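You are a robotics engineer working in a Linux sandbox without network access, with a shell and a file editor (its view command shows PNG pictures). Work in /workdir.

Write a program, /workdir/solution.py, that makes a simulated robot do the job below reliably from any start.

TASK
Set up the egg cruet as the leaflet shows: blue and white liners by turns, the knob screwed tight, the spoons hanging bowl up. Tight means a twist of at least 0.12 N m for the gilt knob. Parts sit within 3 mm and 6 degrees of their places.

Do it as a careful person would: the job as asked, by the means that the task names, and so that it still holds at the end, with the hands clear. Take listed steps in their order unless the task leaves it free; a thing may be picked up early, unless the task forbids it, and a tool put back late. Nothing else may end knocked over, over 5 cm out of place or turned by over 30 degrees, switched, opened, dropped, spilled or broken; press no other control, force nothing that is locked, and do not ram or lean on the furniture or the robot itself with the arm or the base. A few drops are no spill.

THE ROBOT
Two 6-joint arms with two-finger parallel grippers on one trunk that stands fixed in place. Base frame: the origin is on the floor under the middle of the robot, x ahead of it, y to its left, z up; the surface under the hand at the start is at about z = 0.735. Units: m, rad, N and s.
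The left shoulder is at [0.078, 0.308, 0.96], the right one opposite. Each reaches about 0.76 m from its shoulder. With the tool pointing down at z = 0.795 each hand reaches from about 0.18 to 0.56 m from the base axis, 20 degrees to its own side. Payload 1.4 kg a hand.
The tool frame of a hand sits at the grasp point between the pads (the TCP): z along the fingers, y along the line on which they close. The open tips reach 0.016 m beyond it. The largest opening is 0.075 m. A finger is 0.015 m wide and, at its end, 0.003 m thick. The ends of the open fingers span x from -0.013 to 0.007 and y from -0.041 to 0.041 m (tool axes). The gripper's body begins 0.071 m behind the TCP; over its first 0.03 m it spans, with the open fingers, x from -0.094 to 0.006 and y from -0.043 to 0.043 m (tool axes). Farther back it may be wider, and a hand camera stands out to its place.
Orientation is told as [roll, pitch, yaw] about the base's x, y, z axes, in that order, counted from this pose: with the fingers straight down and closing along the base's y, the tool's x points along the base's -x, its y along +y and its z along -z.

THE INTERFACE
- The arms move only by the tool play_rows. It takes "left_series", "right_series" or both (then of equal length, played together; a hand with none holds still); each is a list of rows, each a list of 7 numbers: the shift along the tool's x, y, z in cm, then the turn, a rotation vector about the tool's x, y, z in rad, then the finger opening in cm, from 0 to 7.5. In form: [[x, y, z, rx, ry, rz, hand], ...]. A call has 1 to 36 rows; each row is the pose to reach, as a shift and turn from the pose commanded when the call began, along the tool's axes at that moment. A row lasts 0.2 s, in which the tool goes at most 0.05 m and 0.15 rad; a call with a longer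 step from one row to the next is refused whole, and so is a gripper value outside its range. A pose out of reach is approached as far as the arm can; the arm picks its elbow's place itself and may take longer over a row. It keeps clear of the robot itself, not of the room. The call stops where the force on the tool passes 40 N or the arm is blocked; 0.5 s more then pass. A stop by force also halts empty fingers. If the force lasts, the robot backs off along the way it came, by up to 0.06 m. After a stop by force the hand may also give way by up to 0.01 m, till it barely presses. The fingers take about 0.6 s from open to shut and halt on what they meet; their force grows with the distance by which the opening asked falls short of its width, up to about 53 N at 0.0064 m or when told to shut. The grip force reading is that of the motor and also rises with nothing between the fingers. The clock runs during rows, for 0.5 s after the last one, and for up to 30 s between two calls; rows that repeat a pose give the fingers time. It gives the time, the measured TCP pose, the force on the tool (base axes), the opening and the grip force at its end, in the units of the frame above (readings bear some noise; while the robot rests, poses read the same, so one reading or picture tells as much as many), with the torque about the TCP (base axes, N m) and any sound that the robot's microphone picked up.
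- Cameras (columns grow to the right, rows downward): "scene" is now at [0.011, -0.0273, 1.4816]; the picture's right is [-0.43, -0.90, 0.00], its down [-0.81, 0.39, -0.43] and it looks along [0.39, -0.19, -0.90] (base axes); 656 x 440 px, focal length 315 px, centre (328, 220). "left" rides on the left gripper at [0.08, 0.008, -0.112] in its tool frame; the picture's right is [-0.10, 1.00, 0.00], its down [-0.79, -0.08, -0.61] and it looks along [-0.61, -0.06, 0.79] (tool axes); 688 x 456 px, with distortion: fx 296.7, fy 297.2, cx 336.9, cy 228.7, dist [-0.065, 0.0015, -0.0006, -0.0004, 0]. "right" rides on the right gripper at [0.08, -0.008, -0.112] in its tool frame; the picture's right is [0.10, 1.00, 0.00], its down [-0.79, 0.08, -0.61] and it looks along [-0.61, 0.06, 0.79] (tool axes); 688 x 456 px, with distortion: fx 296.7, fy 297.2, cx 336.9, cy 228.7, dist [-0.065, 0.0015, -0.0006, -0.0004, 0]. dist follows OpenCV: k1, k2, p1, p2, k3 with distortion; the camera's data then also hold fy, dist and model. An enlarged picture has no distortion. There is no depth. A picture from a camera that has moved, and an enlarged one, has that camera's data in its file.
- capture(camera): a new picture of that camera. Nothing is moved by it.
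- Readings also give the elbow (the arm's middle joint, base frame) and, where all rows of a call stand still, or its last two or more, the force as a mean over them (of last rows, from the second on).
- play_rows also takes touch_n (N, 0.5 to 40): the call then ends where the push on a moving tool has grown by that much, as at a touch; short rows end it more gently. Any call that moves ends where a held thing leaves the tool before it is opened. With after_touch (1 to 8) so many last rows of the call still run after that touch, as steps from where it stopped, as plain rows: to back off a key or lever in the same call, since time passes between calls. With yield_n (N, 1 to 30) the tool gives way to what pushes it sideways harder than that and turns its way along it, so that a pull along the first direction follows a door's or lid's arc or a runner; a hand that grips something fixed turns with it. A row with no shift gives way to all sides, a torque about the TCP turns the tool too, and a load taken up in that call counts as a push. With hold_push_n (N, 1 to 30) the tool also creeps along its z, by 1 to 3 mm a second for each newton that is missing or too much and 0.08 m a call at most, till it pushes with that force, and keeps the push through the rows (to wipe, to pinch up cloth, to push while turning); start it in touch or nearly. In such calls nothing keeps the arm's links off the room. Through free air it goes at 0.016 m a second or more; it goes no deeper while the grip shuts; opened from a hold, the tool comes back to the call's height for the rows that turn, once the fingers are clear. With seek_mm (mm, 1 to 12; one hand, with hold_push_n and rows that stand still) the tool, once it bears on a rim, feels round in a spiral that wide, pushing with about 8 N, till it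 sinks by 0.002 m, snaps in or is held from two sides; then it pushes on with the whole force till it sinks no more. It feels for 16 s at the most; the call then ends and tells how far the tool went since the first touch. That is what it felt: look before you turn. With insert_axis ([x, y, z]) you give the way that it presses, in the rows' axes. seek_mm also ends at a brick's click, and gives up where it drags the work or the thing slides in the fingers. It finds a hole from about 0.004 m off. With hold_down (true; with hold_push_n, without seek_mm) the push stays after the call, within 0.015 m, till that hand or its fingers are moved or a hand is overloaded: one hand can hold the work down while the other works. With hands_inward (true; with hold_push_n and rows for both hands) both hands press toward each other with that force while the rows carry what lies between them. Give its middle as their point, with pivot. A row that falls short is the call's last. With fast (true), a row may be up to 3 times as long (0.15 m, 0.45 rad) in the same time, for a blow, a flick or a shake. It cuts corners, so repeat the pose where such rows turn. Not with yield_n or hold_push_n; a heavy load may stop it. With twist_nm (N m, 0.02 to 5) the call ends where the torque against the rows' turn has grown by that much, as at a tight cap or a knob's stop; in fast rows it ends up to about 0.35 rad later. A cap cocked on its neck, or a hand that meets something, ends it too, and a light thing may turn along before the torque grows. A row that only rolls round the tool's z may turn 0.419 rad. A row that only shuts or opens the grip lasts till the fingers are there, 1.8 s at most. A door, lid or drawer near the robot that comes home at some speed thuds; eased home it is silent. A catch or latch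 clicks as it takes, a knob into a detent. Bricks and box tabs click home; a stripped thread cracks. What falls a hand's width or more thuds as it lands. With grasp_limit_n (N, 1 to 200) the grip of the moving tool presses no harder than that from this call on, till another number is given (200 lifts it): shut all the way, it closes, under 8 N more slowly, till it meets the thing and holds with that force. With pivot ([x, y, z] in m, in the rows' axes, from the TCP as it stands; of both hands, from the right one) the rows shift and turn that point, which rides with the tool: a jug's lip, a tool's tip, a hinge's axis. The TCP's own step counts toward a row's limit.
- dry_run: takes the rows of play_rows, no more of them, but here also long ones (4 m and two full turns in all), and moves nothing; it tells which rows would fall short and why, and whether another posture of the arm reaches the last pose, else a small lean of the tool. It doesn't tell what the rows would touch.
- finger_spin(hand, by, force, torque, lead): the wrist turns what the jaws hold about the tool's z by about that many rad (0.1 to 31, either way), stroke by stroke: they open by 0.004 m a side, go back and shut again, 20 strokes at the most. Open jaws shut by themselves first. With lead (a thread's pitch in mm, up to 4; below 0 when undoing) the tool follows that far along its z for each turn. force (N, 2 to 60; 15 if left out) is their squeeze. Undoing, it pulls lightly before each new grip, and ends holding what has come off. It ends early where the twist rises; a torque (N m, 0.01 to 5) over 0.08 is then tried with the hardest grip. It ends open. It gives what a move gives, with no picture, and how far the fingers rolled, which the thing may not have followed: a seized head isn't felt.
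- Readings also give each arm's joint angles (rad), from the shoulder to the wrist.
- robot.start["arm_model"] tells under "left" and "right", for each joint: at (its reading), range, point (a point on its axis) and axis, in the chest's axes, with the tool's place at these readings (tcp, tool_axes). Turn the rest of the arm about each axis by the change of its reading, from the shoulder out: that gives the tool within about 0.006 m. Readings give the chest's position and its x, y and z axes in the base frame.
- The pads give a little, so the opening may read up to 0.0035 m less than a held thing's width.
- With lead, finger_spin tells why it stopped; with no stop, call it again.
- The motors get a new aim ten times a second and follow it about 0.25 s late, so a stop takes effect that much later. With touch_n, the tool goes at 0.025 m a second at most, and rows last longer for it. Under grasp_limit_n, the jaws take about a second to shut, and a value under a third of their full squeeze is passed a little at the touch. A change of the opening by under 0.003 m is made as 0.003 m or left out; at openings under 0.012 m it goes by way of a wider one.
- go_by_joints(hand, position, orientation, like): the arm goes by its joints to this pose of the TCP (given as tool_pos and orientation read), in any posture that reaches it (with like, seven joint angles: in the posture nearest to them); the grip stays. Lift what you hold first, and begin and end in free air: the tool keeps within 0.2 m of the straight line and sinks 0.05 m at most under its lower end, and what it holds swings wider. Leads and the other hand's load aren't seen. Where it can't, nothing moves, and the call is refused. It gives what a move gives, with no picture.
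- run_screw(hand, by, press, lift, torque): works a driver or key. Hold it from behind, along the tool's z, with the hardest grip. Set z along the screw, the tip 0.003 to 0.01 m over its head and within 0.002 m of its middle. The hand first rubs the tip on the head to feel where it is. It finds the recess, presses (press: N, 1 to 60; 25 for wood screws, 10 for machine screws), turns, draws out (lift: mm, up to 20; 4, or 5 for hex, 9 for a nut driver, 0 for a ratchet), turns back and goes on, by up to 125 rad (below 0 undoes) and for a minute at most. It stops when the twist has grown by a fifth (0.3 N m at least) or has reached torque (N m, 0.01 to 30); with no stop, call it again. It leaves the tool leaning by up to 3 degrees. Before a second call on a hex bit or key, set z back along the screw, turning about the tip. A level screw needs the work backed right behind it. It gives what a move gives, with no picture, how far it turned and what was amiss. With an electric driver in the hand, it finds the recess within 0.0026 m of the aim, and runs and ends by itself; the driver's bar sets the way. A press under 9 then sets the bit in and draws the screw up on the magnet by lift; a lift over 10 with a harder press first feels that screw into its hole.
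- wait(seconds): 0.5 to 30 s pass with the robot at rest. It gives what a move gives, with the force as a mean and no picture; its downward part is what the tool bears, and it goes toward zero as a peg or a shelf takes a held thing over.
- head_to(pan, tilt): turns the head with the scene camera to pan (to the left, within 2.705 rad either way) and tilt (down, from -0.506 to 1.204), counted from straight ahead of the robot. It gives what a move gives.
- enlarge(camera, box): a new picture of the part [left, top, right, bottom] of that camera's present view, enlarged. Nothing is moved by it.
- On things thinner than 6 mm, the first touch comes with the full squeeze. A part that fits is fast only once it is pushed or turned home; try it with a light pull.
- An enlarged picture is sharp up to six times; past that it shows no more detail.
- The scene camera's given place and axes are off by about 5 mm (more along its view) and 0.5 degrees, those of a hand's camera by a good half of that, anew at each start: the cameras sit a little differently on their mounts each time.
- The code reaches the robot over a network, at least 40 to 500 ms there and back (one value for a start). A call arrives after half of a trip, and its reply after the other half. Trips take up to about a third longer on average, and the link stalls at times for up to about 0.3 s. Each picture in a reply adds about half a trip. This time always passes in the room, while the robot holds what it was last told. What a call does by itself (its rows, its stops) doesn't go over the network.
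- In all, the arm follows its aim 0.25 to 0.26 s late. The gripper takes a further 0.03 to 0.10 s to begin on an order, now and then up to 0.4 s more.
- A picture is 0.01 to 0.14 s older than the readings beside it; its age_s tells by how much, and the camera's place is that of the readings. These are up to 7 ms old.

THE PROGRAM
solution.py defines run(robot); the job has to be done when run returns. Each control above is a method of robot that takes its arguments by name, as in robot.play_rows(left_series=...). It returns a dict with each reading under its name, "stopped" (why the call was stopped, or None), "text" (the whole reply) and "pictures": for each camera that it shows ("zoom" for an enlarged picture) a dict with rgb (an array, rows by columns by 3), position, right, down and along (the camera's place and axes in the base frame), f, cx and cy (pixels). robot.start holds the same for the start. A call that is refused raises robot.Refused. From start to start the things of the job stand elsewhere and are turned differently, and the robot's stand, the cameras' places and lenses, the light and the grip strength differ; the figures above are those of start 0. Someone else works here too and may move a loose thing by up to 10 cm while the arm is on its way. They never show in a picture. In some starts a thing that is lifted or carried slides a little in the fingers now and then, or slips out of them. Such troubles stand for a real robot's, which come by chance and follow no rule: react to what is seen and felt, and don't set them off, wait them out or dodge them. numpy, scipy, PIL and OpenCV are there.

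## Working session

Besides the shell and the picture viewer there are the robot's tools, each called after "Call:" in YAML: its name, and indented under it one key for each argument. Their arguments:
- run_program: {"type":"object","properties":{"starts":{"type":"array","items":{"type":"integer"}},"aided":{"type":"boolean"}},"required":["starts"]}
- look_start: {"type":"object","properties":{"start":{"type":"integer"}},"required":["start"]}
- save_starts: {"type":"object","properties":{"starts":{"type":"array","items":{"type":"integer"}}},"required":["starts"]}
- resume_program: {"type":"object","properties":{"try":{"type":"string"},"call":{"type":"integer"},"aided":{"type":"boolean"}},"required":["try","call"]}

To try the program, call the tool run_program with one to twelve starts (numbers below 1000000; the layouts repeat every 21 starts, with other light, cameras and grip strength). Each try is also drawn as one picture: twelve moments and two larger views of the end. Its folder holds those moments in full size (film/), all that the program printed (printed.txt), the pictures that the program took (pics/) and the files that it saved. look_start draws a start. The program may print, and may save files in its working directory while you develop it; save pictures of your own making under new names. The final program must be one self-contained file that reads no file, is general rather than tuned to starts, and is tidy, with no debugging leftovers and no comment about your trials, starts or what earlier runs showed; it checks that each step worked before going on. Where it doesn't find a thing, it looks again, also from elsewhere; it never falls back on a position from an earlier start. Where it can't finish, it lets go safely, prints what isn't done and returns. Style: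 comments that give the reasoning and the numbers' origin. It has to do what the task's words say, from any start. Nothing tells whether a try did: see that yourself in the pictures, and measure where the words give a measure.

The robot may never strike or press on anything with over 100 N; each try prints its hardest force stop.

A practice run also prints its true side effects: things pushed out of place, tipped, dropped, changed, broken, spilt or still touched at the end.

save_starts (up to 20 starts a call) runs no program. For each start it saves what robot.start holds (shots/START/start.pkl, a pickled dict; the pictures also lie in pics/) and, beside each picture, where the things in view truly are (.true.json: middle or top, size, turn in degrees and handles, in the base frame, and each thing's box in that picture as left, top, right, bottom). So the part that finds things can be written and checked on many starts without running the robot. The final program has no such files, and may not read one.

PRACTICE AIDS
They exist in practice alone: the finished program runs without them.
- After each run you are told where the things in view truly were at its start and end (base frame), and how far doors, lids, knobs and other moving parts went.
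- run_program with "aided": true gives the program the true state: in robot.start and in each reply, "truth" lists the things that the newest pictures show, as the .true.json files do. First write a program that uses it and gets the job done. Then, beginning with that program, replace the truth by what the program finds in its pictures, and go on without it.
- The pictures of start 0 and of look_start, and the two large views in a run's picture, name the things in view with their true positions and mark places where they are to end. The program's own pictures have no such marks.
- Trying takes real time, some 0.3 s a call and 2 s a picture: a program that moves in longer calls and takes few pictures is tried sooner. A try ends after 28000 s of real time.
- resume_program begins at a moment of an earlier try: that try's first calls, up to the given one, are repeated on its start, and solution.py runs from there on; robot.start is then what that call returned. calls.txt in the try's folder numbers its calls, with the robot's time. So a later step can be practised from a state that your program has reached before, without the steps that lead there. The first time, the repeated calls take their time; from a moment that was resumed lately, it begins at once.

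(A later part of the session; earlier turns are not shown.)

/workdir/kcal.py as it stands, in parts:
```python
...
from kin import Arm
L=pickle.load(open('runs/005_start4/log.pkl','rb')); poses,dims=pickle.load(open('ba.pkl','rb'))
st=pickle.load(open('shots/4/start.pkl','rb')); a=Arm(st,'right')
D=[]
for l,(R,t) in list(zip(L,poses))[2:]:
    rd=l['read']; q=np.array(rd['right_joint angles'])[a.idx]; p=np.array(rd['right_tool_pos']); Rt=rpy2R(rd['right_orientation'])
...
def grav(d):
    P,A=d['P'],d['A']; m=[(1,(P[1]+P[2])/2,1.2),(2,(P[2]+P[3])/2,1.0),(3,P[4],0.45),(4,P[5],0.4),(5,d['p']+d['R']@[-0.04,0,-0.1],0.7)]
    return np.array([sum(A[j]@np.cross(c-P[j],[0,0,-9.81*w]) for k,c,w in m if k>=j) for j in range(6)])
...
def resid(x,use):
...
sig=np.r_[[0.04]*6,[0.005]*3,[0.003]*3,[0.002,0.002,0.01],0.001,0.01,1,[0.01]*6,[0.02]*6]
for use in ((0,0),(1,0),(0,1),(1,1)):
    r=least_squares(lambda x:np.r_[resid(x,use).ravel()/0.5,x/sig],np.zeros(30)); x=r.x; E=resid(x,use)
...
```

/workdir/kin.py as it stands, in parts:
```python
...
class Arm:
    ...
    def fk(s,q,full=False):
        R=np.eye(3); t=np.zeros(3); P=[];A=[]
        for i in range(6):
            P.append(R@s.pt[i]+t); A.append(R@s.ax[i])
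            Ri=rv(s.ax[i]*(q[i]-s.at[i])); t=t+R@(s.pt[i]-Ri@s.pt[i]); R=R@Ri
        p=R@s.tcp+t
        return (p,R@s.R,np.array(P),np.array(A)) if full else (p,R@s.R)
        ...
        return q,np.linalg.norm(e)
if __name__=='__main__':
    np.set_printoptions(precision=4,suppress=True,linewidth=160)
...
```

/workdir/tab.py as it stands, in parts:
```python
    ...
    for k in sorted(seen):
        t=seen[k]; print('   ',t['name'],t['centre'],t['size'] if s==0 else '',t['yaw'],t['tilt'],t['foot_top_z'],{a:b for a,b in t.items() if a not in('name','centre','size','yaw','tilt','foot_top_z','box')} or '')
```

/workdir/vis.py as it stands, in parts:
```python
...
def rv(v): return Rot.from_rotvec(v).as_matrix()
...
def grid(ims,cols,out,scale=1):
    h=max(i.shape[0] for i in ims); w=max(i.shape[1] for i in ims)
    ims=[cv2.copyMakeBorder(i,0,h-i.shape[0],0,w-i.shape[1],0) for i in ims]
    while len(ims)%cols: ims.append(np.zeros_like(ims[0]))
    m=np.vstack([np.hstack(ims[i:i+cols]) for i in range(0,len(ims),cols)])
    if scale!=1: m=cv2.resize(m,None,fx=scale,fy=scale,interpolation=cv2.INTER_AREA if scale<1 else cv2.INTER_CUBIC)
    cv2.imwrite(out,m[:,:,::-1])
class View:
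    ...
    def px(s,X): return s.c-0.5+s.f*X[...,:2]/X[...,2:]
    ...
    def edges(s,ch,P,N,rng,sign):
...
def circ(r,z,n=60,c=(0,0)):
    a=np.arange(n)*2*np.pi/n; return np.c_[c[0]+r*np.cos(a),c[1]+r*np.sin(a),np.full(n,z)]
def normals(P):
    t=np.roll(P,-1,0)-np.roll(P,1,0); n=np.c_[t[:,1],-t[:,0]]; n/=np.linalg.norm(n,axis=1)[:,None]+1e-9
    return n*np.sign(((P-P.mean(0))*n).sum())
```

Call:
run_program:
  starts: [4]
  aided: true

```text
start 4: the program ran to its end; ended at 43 s after 39 calls; force stops 0; side effects: none; picture: runs/007_start4/film.png
truly, at the start (base frame, m): silver egg cup middle [0.335, -0.033, 0.764], turned -90.0 degrees; blue china liner middle [0.459, -0.011, 0.76], turned 91.0 degrees; silver egg cup middle [0.424, -0.369, 0.764], turned -65.0 degrees; white china liner middle [0.431, 0.092, 0.76], turned 55.0 degrees; silver egg cup middle [0.357, 0.079, 0.764], turned 155.0 degrees; blue china liner middle [0.486, 0.163, 0.76], turned -5.0 degrees; silver egg cup middle [0.406, -0.461, 0.764], turned 129.0 degrees; white china liner middle [0.507, -0.35, 0.76], turned 147.0 degrees; silver egg cup middle [0.361, 0.168, 0.764], turned -31.0 degrees; blue china liner middle [0.485, -0.473, 0.76], turned 127.0 degrees; silver egg cup middle [0.335, -0.537, 0.764], turned -90.0 degrees; white china liner middle [0.425, -0.537, 0.76], turned -90.0 degrees; spoon ring middle [0.629, -0.471, 0.75], turned 22.0 degrees; egg spoon middle [0.549, -0.093, 0.798], turned -90.0 degrees; egg spoon middle [0.549, -0.043, 0.798], turned -90.0 degrees; egg spoon middle [0.549, 0.007, 0.798], turned -90.0 degrees
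truly, at the end (base frame, m): silver egg cup middle [0.335, -0.033, 0.764], turned -90.0 degrees; blue china liner middle [0.459, -0.011, 0.76], turned 91.0 degrees; silver egg cup middle [0.424, -0.369, 0.764], turned -65.0 degrees; white china liner middle [0.431, 0.092, 0.76], turned 55.0 degrees; silver egg cup middle [0.357, 0.079, 0.764], turned 155.0 degrees; blue china liner middle [0.486, 0.163, 0.76], turned -5.0 degrees; silver egg cup middle [0.406, -0.461, 0.764], turned 129.0 degrees; white china liner middle [0.507, -0.35, 0.76], turned 147.0 degrees; silver egg cup middle [0.361, 0.168, 0.764], turned -31.0 degrees; blue china liner middle [0.485, -0.473, 0.76], turned 127.0 degrees; spoon ring middle [0.629, -0.471, 0.75], turned 22.0 degrees; egg spoon middle [0.549, -0.093, 0.798], turned -90.0 degrees; egg spoon middle [0.549, -0.043, 0.798], turned -90.0 degrees; egg spoon middle [0.549, 0.007, 0.798], turned -90.0 degrees; egg spoon middle [0.549, 0.057, 0.798], turned -90.0 degrees; egg spoon middle [0.549, 0.107, 0.798], turned -90.0 degrees
1 err mm [-0.7 -1.6 -2.2] deg [-0.0242 -0.1    -0.2405] F [-1.5, -0.8, -0.2] stop None t 9.2 wall 0.4 []
zoom [218, 172, 407, 298] wall 0.5
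move right [0.45 0.   1.05] n 1 err mm [-0.7 -0.9 -2.7] deg [0.0053 0.0104 0.1033] F [-1.1, -1.0, 0.2] stop None t 11.3 wall 0.5 []
zoom [217, 172, 406, 298] wall 0.6
move right [0.45 0.   1.05] n 7 err mm [ 0.5 -0.3 -1.3] deg [-0.0847  0.3277 -0.0542] F [1.0, -1.1, 0.2] stop None t 14.0 wall 0.6 []
zoom [214, 178, 405, 305] wall 0.6
move right [0.45 0.   1.05] n 7 err mm [-0.2 -1.   0.3] deg [ 0.0029  0.2104 -0.114 ] F [0.4, -0.5, 0.5] stop None t 16.8 wall 0.6 []
zoom [214, 184, 403, 311] wall 0.4
move right [0.45 0.   1.05] n 20 err mm [-1.5  1.1  0.4] deg [ 0.0439 -0.105   0.1223] F [-0.8, 0.0, 1.1] stop None t 22.1 wall 1.3 []
zoom [221, 170, 406, 294] wall 0.4
move right [0.45 0.   1.05] n 7 err mm [0.6 0.8 1.8] deg [-0.0186 -0.3996  0.035 ] F [0.1, 1.0, -0.4] stop None t 24.8 wall 0.7 []
zoom [224, 173, 405, 293] wall 0.5
move right [0.45 0.   1.05] n 4 err mm [ 0.6 -0.3  1.9] deg [-0.0034 -0.3418  0.2448] F [0.3, 0.6, 0.3] stop None t 26.9 wall 0.6 []
zoom [225, 176, 405, 296] wall 0.5
move right [ 0.45 -0.15  1.05] n 17 err mm [ 0.4 -1.1 -3.4] deg [ 0.0216  0.4867 -0.2762] F [-3.1, -2.1, -2.4] stop None t 31.1 wall 1.2 []
move right [ 0.44 -0.21  0.93] n 8 err mm [ 0.5  1.7 -0.3] deg [ 0.0965 -0.3578  0.1834] F [-1.5, -0.1, 1.0] stop None t 33.2 wall 0.6 []
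move right [ 0.44 -0.21  0.93] n 1 err mm [ 0.2  1.9 -0.1] deg [ 0.0819 -0.3024  0.298 ] F [-0.6, -0.5, -0.6] stop None t 34.8 wall 0.5 []
zoom [212, 168, 457, 332] wall 0.8
0.0751 0.1
move right [ 0.44 -0.21  0.93] n 1 err mm [-0.2  1.6  0.4] deg [ 0.1853 -0.0369  0.3279] F [-2.4, -0.3, -0.2] stop None t 36.6 wall 0.5 []
zoom [212, 168, 457, 332] wall 1.0
0.0449 0.0
move right [ 0.44 -0.21  0.93] n 1 err mm [0.2 1.6 0.4] deg [ 0.215  -0.1478  0.1562] F [-0.4, 0.1, -0.6] stop None t 38.4 wall 0.5 []
zoom [212, 168, 457, 332] wall 0.9
0.0201 0.1
move right [ 0.44 -0.21  0.93] n 1 err mm [0.2 1.4 0.4] deg [-0.0871 -0.1105  0.1634] F [0.4, 0.5, 0.4] stop None t 40.2 wall 0.5 []
zoom [212, 168, 457, 332] wall 0.7
0.0 44.1
move right [ 0.55 -0.28  0.95] n 5 err mm [-0.6 -0.2  0. ] deg [-0.1984 -0.0237  0.2864] F [-7.0, 0.2, -1.5] stop None t 41.9 wall 0.5 []
move right [ 0.62 -0.33  0.9 ] n 4 err mm [-0.2 -0.2  0. ] deg [-0.0885  0.4085  0.0412] F [-5.1, 0.4, -1.3] stop None t 43.2 wall 0.4 []
zoom [262, 121, 342, 174] wall 0.7
zoom [207, 84, 397, 211] wall 0.6
```

```bash
cd /workdir; python3 -c "
from vis import *
L=pickle.load(open('runs/007_start4/log.pkl','rb'))
grid([L[i]['pic']['rgb'] for i in (0,3,5,6)],2,'pics/a.png')
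grid([L[i]['pic']['rgb'] for i in (7,8,9,10,11,12)],2,'pics/b.png')
"
```

```text
(no output)
```

View /workdir/pics/a.png

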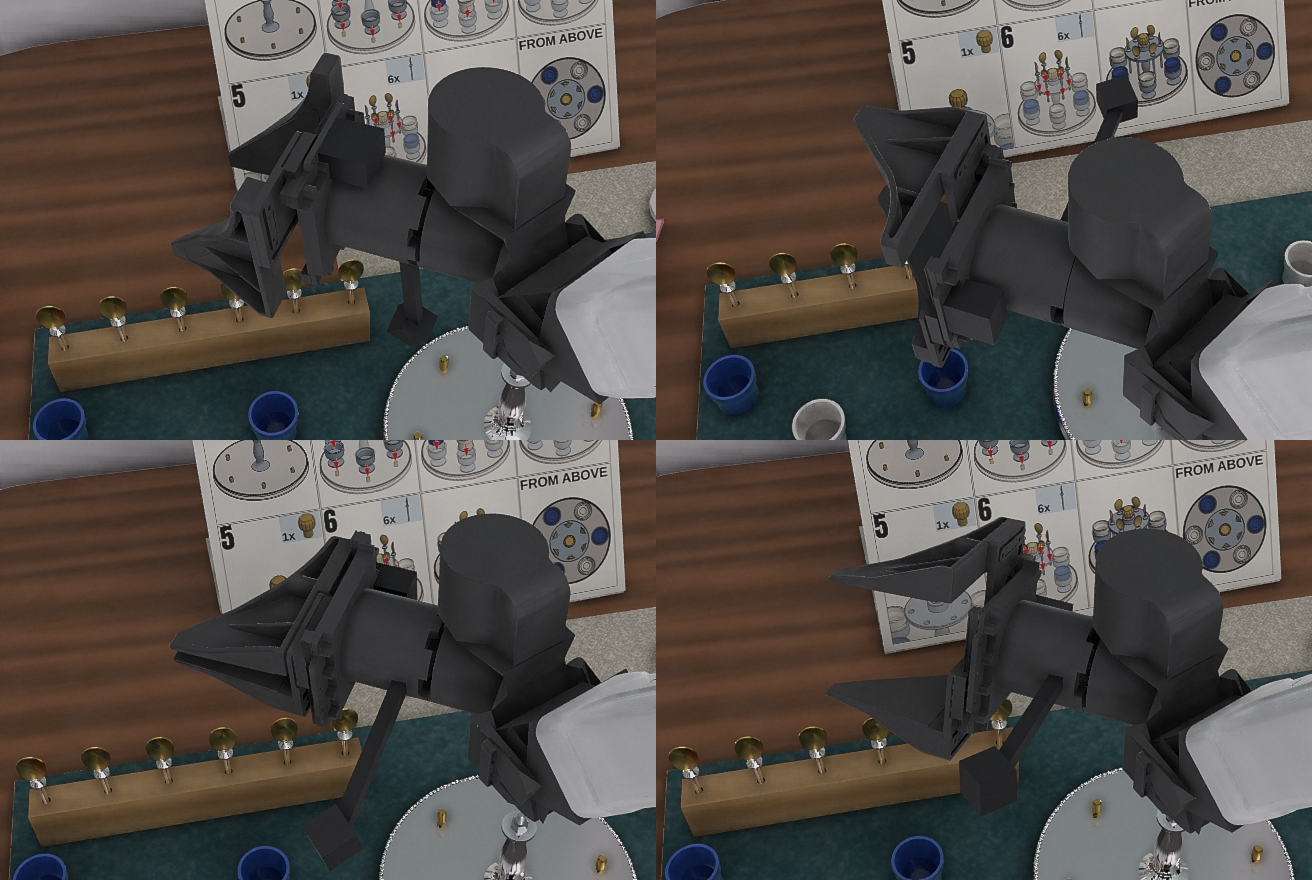

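View /workdir/pics/b.png

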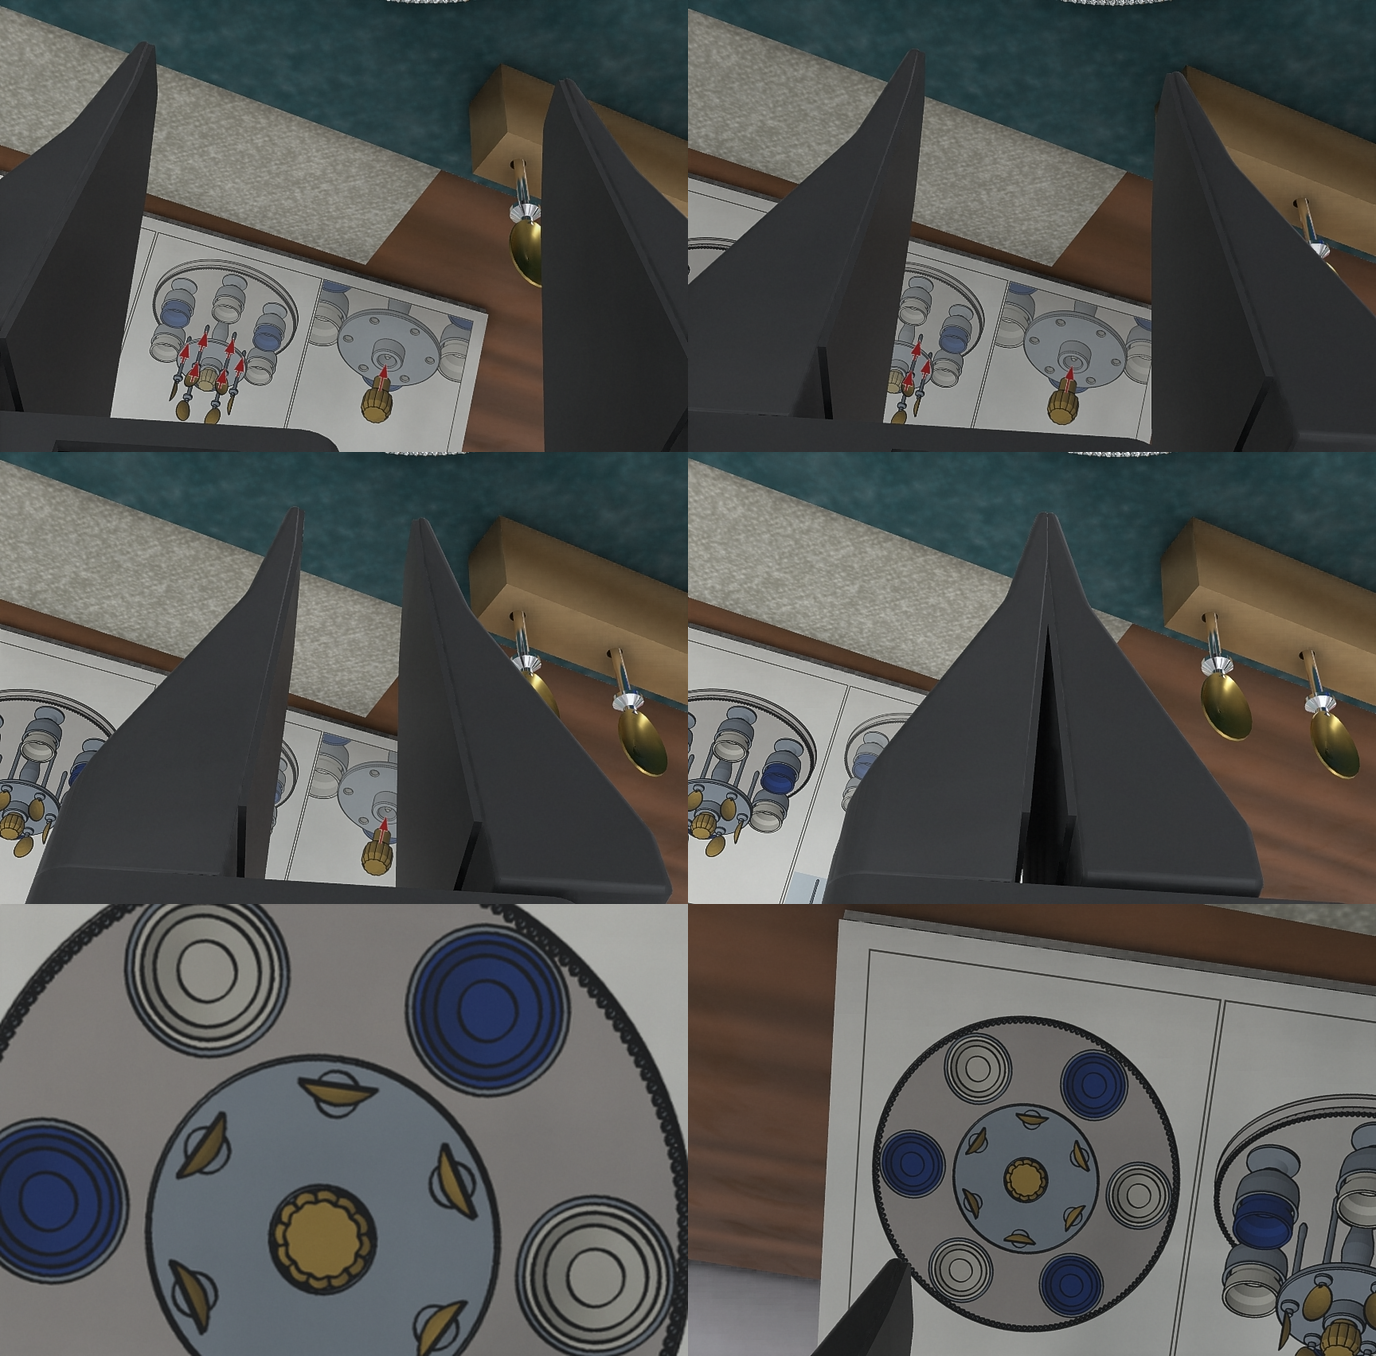

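```bash
cd /workdir; cat > gm.py <<'E'
from vis import *
from kin import Arm
L=pickle.load(open('runs/007_start4/log.pkl','rb')); st=pickle.load(open('shots/4/start.pkl','rb')); a=Arm(st,'right')
off=np.radians([0.36,-0.38,1.06,0.88,2.22,-3.34])
def wire(w):
    E=[]
    secs=[(0.016,-0.002,0.007,0.003),(0.0,-0.013,0.007,0.005),(-0.014,-0.028,0.006,0.008),(-0.058,-0.082,0.004,0.03)]
    for s in(1,-1):
        Q=[np.array([[x0,s*w/2,z],[x1,s*w/2,z],[x1,s*(w/2+t),z],[x0,s*(w/2+t),z]]) for z,x0,x1,t in secs]
        for q in Q: E+=[(q[i],q[(i+1)%4]) for i in range(4)]
        for q,r in zip(Q,Q[1:]): E+=[(q[i],r[i]) for i in range(4)]
    for z in(-0.071,-0.1):
        q=np.array([[-0.094,-0.043,z],[0.006,-0.043,z],[0.006,0.043,z],[-0.094,0.043,z]]); E+=[(q[i],q[(i+1)%4]) for i in range(4)]
    E+=[(np.array([0.08,-0.008,-0.112]),np.array([-0.015,0,-0.125]))]
    for ax in np.eye(3): E+=[(np.array([0.088,-0.008,-0.122])-0.02*ax,np.array([0.088,-0.008,-0.122])+0.02*ax)]
    return E
ims=[]
for i in (0,3,5,6,7,9):
    l=L[i]; rd=l['read']; v=View(l['pic']); q=np.array(rd['right_joint angles'])[a.idx]
    p,R=a.fk(q+off*(i<7)); p=p+np.array([0.005,0,0])*(i<7)
    im=np.clip(v.rgb*1.6,0,255).astype(np.uint8)
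    for A,B in wire(rd['right_grip_width']):
        P=v.px((np.array([A,B])@R.T+p-v.t)@v.R); cv2.line(im,*[tuple(int(c) for c in x) for x in P],(255,255,0),1)
    ims.append(im)
grid(ims,2,'pics/a.png')
E
python3 gm.py
```

```text
(no output)
```

View /workdir/pics/a.png

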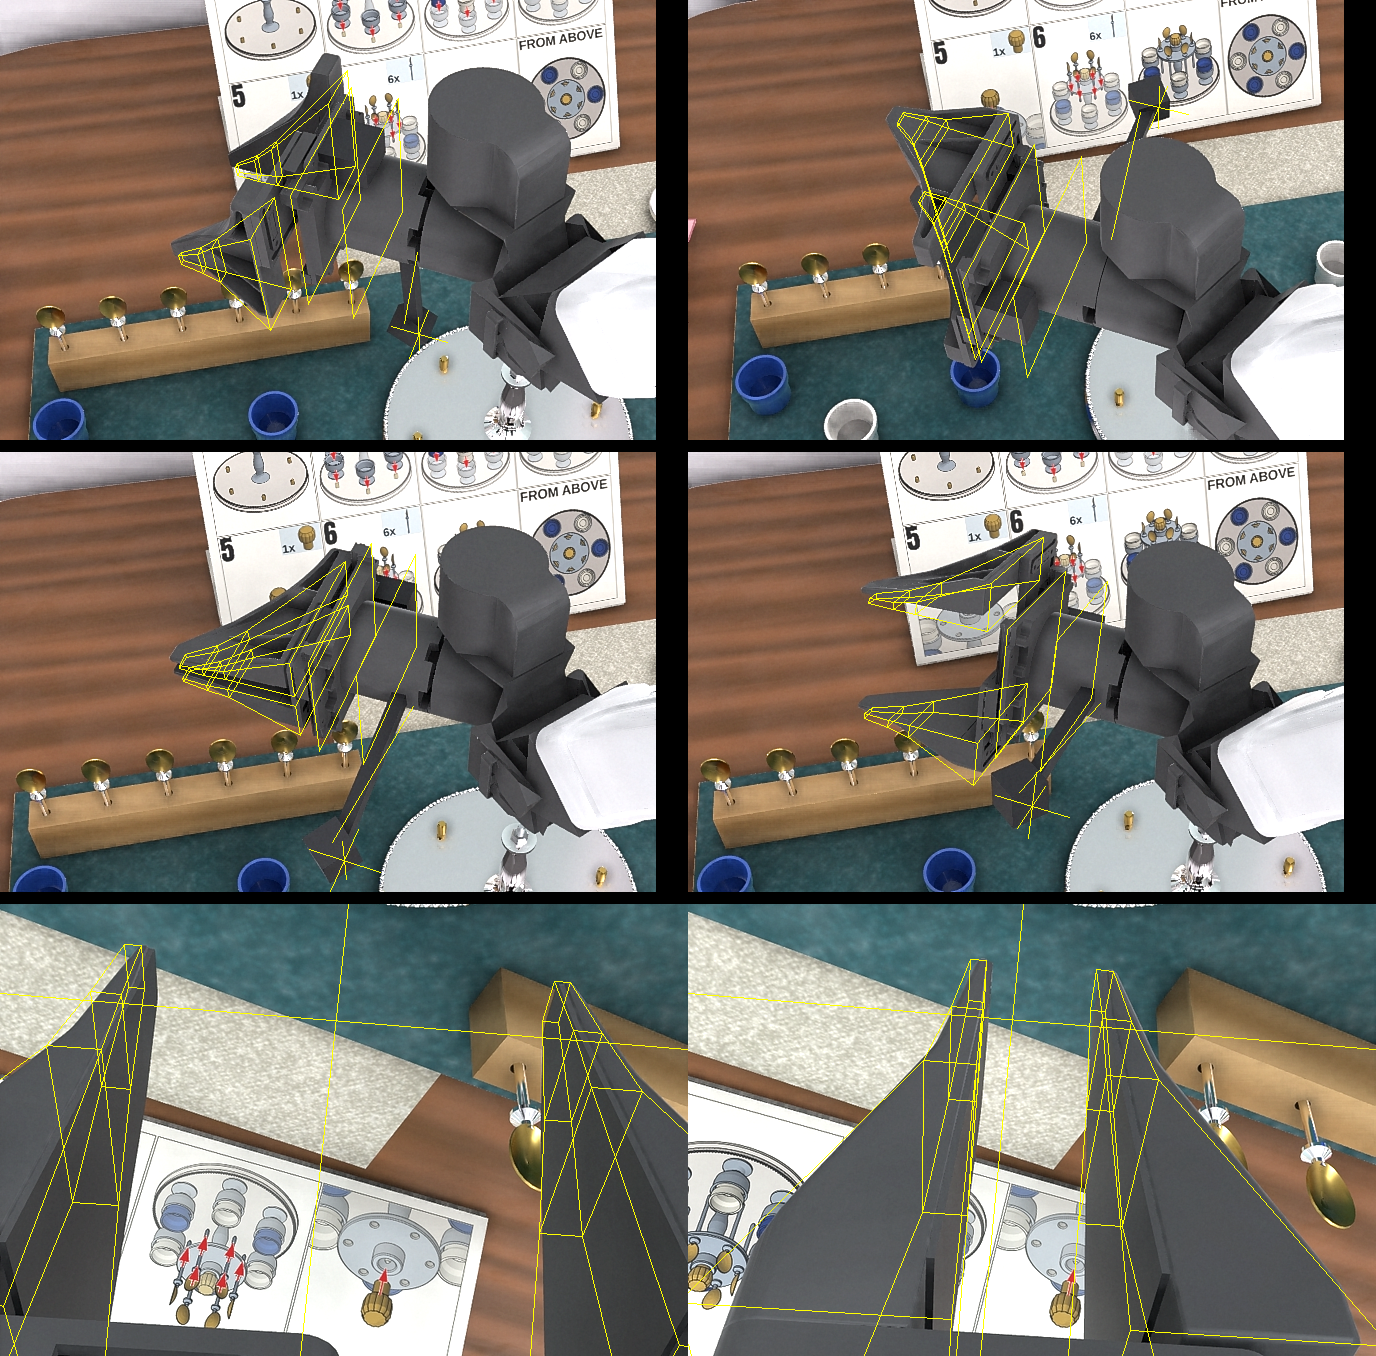

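```bash
cd /workdir; cat > ba2.py <<'E'
from vis import *
L=pickle.load(open('runs/005_start4/log.pkl','rb')); poses,dims=pickle.load(open('ba.pkl','rb'))
V=[View(l['pic']) for l in L]
Rs=rv([0,0,np.pi/6]); ts=np.array([0.424,-0.208,0.759])
def fitc(c,radii,views,fixc=False,rngs=(6,4,3,2,1.5,1.5),signs=None):
    x=np.r_[c,radii]; n=len(radii)
    for rng in rngs:
        M=[]
        for k in views:
            v=V[k]; R,t=poses[k]
            for j in range(n):
                X=circ(x[3+j],x[2],48,x[:2]); P=v.px(X@R.T+t); N=normals(P)
                sep=np.linalg.norm(v.px(X@R.T+t)-v.px(circ(x[3+j]+0.0015,x[2],48,x[:2])@R.T+t),axis=1).mean()
                off,g=v.edges('lum',P,N,min(rng,max(1.5,sep)) if n>1 and rng<4 else rng,0); ok=g>0.05
                M.append((v,R,t,j,ok,P+off[:,None]*N,N))
        f=lambda x:np.r_[np.concatenate([((v.px(circ(x[3+j],x[2],48,x[:2])@R.T+t)-Q)*N).sum(1)[ok] for v,R,t,j,ok,Q,N in M]),(x[:2]-c[:2])*1e5*fixc,(x[3:]-radii)*(1e5 if rng>=4 else 0)]
        r=least_squares(f,x,loss='cauchy',f_scale=0.3*rng,x_scale=1e-3); x=r.x
    return x,np.median(abs(r.fun))
out=[]
for T in L[0]['truth']:
    if 'cup' in T['name'] or 'liner' in T['name']:
        c=Rs.T@(np.r_[T['centre'][:2],T['foot_top_z'][1]]-ts)
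        views=[]
        for k,v in enumerate(V):
            R,t=poses[k]; X=R@c+t; p=v.px(X)
            if X[2]>0 and 40<p[0]<v.w-40 and 40<p[1]<v.h-40: views.append(k)
        if len(views)<6: continue
        x,e=fitc(c,np.array([0.0225,0.019] if 'cup' in T['name'] else [0.0205,0.018]),views)
        print(T['name'],T['centre'],len(views),(Rs@x[:3]+ts),x[3:]*1000,e)
allv=list(range(2,30))+list(range(34,52))
for z in (0.092,0.096,0.1):
    print('collar',fitc(np.array([0,0,z]),np.array([0.014]),allv,True))
print('foot',fitc(np.array([0,0,0.0]),np.array([0.02]),allv,True))
E
python3 ba2.py
```

```text
blue china liner [0.459, -0.011, 0.76] 37 [ 0.463  -0.0157  0.7781] [17.807 17.807] 0.11613835151732917
silver egg cup [0.424, -0.369, 0.764] 21 [ 0.4265 -0.3715  0.7853] [19.5607 19.5385] 0.5928075544959628
white china liner [0.507, -0.35, 0.76] 43 [ 0.5125 -0.3543  0.778 ] [19.3919 19.3915] 0.4752404185763516
blue china liner [0.485, -0.473, 0.76] 6 [ 0.489  -0.4784  0.7779] [17.7333 17.7333] 0.17328820173457657
collar (array([-0.0001,  0.    ,  0.0838,  0.013 ]), np.float64(0.3463700895753675))
collar (array([-0.0001,  0.    ,  0.0838,  0.013 ]), np.float64(0.3458978582131449))
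collar (array([ 0.    , -0.    ,  0.0993,  0.0142]), np.float64(1.0083862488013433))
foot (array([-0.0001, -0.    ,  0.0002,  0.02  ]), np.float64(0.24373435422647777))
```

```bash
cd /workdir; cat > ba3.py <<'E'
exec(open('ba2.py').read().split("out=[]\nfor T")[0])
from scipy.ndimage import maximum_filter
def rz(c,views,rs,zs,V=V,poses=poses,ch='lum'):
    E=np.zeros((len(zs),len(rs))); a=np.arange(40)*2*np.pi/40
    for k in views:
        v=V[k]; R,t=poses[k]
        gx=cv2.Sobel(v.ch[ch],-1,1,0)/8; gy=cv2.Sobel(v.ch[ch],-1,0,1)/8
        r,z,aa=np.meshgrid(rs,zs,a)
        X=np.stack([c[0]+r*np.cos(aa),c[1]+r*np.sin(aa),z],-1); P=v.px(X@R.T+t)
        T=np.roll(P,1,2)-np.roll(P,-1,2); T/=np.linalg.norm(T,axis=-1,keepdims=True)
        g1=map_coordinates(gx,[P[...,1],P[...,0]],order=1); g2=map_coordinates(gy,[P[...,1],P[...,0]],order=1)
        gn=g1*T[...,1]-g2*T[...,0]; gt=g1*T[...,0]+g2*T[...,1]
        E+=(np.sqrt(abs(gn))-np.sqrt(abs(gt))).mean(2)
    return E/len(views)
def show(E,rs,zs,name,n=8):
    m=(E==maximum_filter(E,5)); i,j=np.where(m); o=np.argsort(-E[i,j])[:n]
    print(name,[(round(rs[j[k]]*1000,1),round(zs[i[k]]*1000,1),round(E[i[k],j[k]],2)) for k in o].__repr__().replace('np.float64',''))
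if __name__=='__main__':
    allv=list(range(2,40))
    rs=np.arange(0.001,0.022,0.0001); zs=np.arange(0.076,0.106,0.0002); show(rz([0,0],allv,rs,zs),rs,zs,'post')
    rs=np.arange(0.098,0.112,0.0001); zs=np.arange(-0.02,0.005,0.0002); show(rz([0,0],allv,rs,zs),rs,zs,'plate')
    rs=np.arange(0.001,0.006,0.0001); zs=np.arange(-0.002,0.014,0.0002); show(rz([0.078,0],allv,rs,zs,ch='gold'),rs,zs,'peg');show(rz([-0.078,0],allv,rs,zs),rs,zs,'peg')
    for name,c in (('blue',[0.463,-0.0157,0.7781]),('cup',[0.4265,-0.3715,0.7853]),('white',[0.5125,-0.3543,0.778]),('cup2',[0.339,-0.037,0.786])):
        c=Rs.T@(np.array(c)-ts); views=[k for k,v in enumerate(V) if (lambda p:40<p[0]<v.w-40 and 40<p[1]<v.h-40)(v.px(poses[k][0]@c+poses[k][1]))]
        if len(views)<3: continue
        x,e=fitc(c,np.array([0.0225,0.0195] if 'cup' in name else [0.0205,0.0178]),views,rngs=(4,4,1.5,1,1))
        print(name,len(views),Rs@x[:3]+ts,x[3:]*1000,e)
        rs=np.arange(0.012,0.025,0.0001); zs=np.arange(-0.018,0.03,0.0002); show(rz(x[:2],views,rs,zs),rs,zs,name)
E
python3 ba3.py
```

```text
post [((13.0), (83.8), (0.25)), ((6.3), (87.2), (0.13)), ((1.8), (99.6), (0.13)), ((6.5), (84.6), (0.12)), ((6.2), (81.4), (0.1)), ((5.4), (91.0), (0.1)), ((4.9), (89.8), (0.1)), ((3.3), (90.2), (0.1))]
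plate [((104.0), (1.2), (0.3)), ((110.5), (-6.6), (0.07)), ((106.2), (2.8), (0.06)), ((99.8), (4.8), (0.05)), ((100.5), (-0.4), (0.04)), ((105.4), (-10.2), (0.04)), ((102.0), (-3.6), (0.04)), ((106.7), (-13.2), (0.04))]
peg [((3.6), (9.8), (0.12))]
peg [((2.5), (11.8), (0.12)), ((4.1), (10.0), (0.12)), ((3.3), (13.8), (0.11)), ((4.2), (2.2), (0.1)), ((5.9), (2.6), (0.05)), ((5.9), (1.8), (0.05)), ((5.9), (-0.2), (0.05)), ((1.0), (-1.0), (0.01))]
blue 38 [ 0.463  -0.0157  0.7781] [17.8152 17.8153] 0.1171011683829538
blue [((17.8), (19.0), (0.38)), ((19.3), (17.4), (0.27)), ((20.8), (19.0), (0.26)), ((19.2), (20.6), (0.23)), ((18.4), (-17.4), (0.07)), ((17.4), (-13.8), (0.06)), ((17.1), (-14.8), (0.06)), ((24.9), (12.6), (0.06))]
cup 20 [ 0.4281 -0.3742  0.7858] [22.736 22.736] 0.13373867613605986
cup [((22.7), (26.8), (0.42)), ((18.3), (-14.6), (0.26)), ((20.6), (23.0), (0.16)), ((21.0), (23.6), (0.16)), ((19.5), (21.4), (0.14)), ((18.2), (24.2), (0.12)), ((21.4), (10.2), (0.12)), ((19.0), (24.2), (0.12))]
white 43 [ 0.5126 -0.3546  0.7781] [19.3815 19.3819] 0.4930956124841682
white [((19.5), (19.2), (0.33)), ((21.5), (18.0), (0.24)), ((18.6), (-14.0), (0.12)), ((16.1), (-16.8), (0.11)), ((12.2), (28.4), (0.08)), ((12.0), (4.0), (0.08)), ((12.0), (4.8), (0.08)), ((12.9), (6.2), (0.07))]
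cup2 7 [ 0.339  -0.0383  0.7865] [22.7401 22.7401] 0.23940600753514474
cup2 [((22.7), (27.6), (0.38)), ((18.3), (-14.0), (0.23)), ((19.9), (23.8), (0.18)), ((20.2), (23.8), (0.18)), ((18.2), (22.2), (0.17)), ((18.5), (22.6), (0.17)), ((20.2), (27.6), (0.16)), ((18.0), (25.2), (0.12))]
```

```bash
cd /workdir; cat > prof.py <<'E'
from vis import *
from kin import Arm
L=pickle.load(open('runs/006_start4/log.pkl','rb')); st=pickle.load(open('shots/4/start.pkl','rb')); a=Arm(st,'right')
exec(open('kcal.py').read().split("for use in")[0].split("a=Arm(st,'right')")[1].replace("list(zip(L,poses))","list(zip(pickle.load(open('runs/005_start4/log.pkl','rb')),pickle.load(open('ba.pkl','rb'))[0]))"))
sig=np.r_[[0.04]*6,[0.005]*3,[0.003]*3,[1e-5,1e-5,1e-5],0.0001,1e-5,1,[0.01]*6,[0.02]*6]
x0=np.zeros(30); x0[12:15]=[0,0.004,-0.001]
r=least_squares(lambda x:np.r_[resid(x,(1,0)).ravel()/0.5,(x-x0)/sig],x0); x=r.x; print(resid(x,(1,0)).std(0),np.degrees(x[:6]),np.degrees(x[6:9]),x[9:12]*1000,np.degrees(x[18:24]))
def campose(l):
    rd=l['read']; q=np.array(rd['right_joint angles'])[a.idx]; pp,RR,P,A=a.fk(q,True); v=View(l['pic']); d=dict(P=P,A=A,p=pp,R=RR); dq=x[:6]+x[18:24]*grav(d)
    R=np.eye(3); t=np.zeros(3)
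    for j in range(6):
        Ri=rv(A[j]*dq[j]); t=t+R@(P[j]-Ri@P[j]); R=R@Ri
    v.t=R@(v.t+v.R@x[9:12])+t; v.R=R@v.R@rv(x[6:9]); return v
def rect(v,c,w,z0,z1,s=12000):
    d=np.array(c)-v.t; d[2]=0; d/=np.linalg.norm(d); e=np.array([d[1],-d[0],0])
    u,z=np.meshgrid(np.arange(-w,w,1/s),np.arange(z1,z0,-1/s)); X=np.array(c)+u[...,None]*e+z[...,None]*[0,0,1]
    P=v.px((X-v.t)@v.R).astype(np.float32); im=cv2.remap(np.clip(v.rgb*1.3,0,255).astype(np.uint8),P[...,0],P[...,1],cv2.INTER_LINEAR); g=im.copy()
    for k in range(-100,130,5):
        cv2.line(g,(int((k/1000+w)*s),0),(int((k/1000+w)*s),9999),(255,0,0) if k else (255,255,0),1); y=int((z1-k/1000)*s); cv2.line(g,(0,y),(9999,y),(255,0,0),1); cv2.putText(im,str(k),(2,y),0,0.45,(255,255,0),1)
    return cv2.addWeighted(im,0.7,g,0.3,0)
if __name__=='__main__':
    grid([rect(campose(L[7]),[0.424,-0.369,0.743],0.028,-0.008,0.05),rect(campose(L[9]),[0.485,-0.473,0.743],0.028,-0.008,0.05),rect(campose(L[10]),[0.58,-0.53,0.743],0.028,-0.008,0.05),rect(campose(L[1]),[0.42,-0.203,0.759],0.028,0.06,0.11)],2,'pics/a.png')
    grid([rect(campose(L[13]),[0.549,-0.093,0.743],0.02,0.03,0.12),rect(campose(L[14]),[0.549,-0.043,0.743],0.02,0.03,0.12)],2,'pics/b.png')
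E
python3 prof.py
```

```text
fk err [0.2367 0.2163 0.2839] [ 0.0824 -0.1563 -0.0551] [0.0439 0.0716 0.0631]
mount [ 0.0806 -0.0079 -0.1115] [0.0003 0.0003 0.0003]
[1.1968 1.0142 0.832  0.5046 0.9805 0.5202] [ 0.8403  3.0212 -2.9003  1.4219  2.2166 -2.8951] [ 0.1735 -0.2517 -0.222 ] [-0.2318  2.2858 -5.2154] [ 0.     -0.1738  0.2862 -0.6624 -1.3766  0.0246]
```

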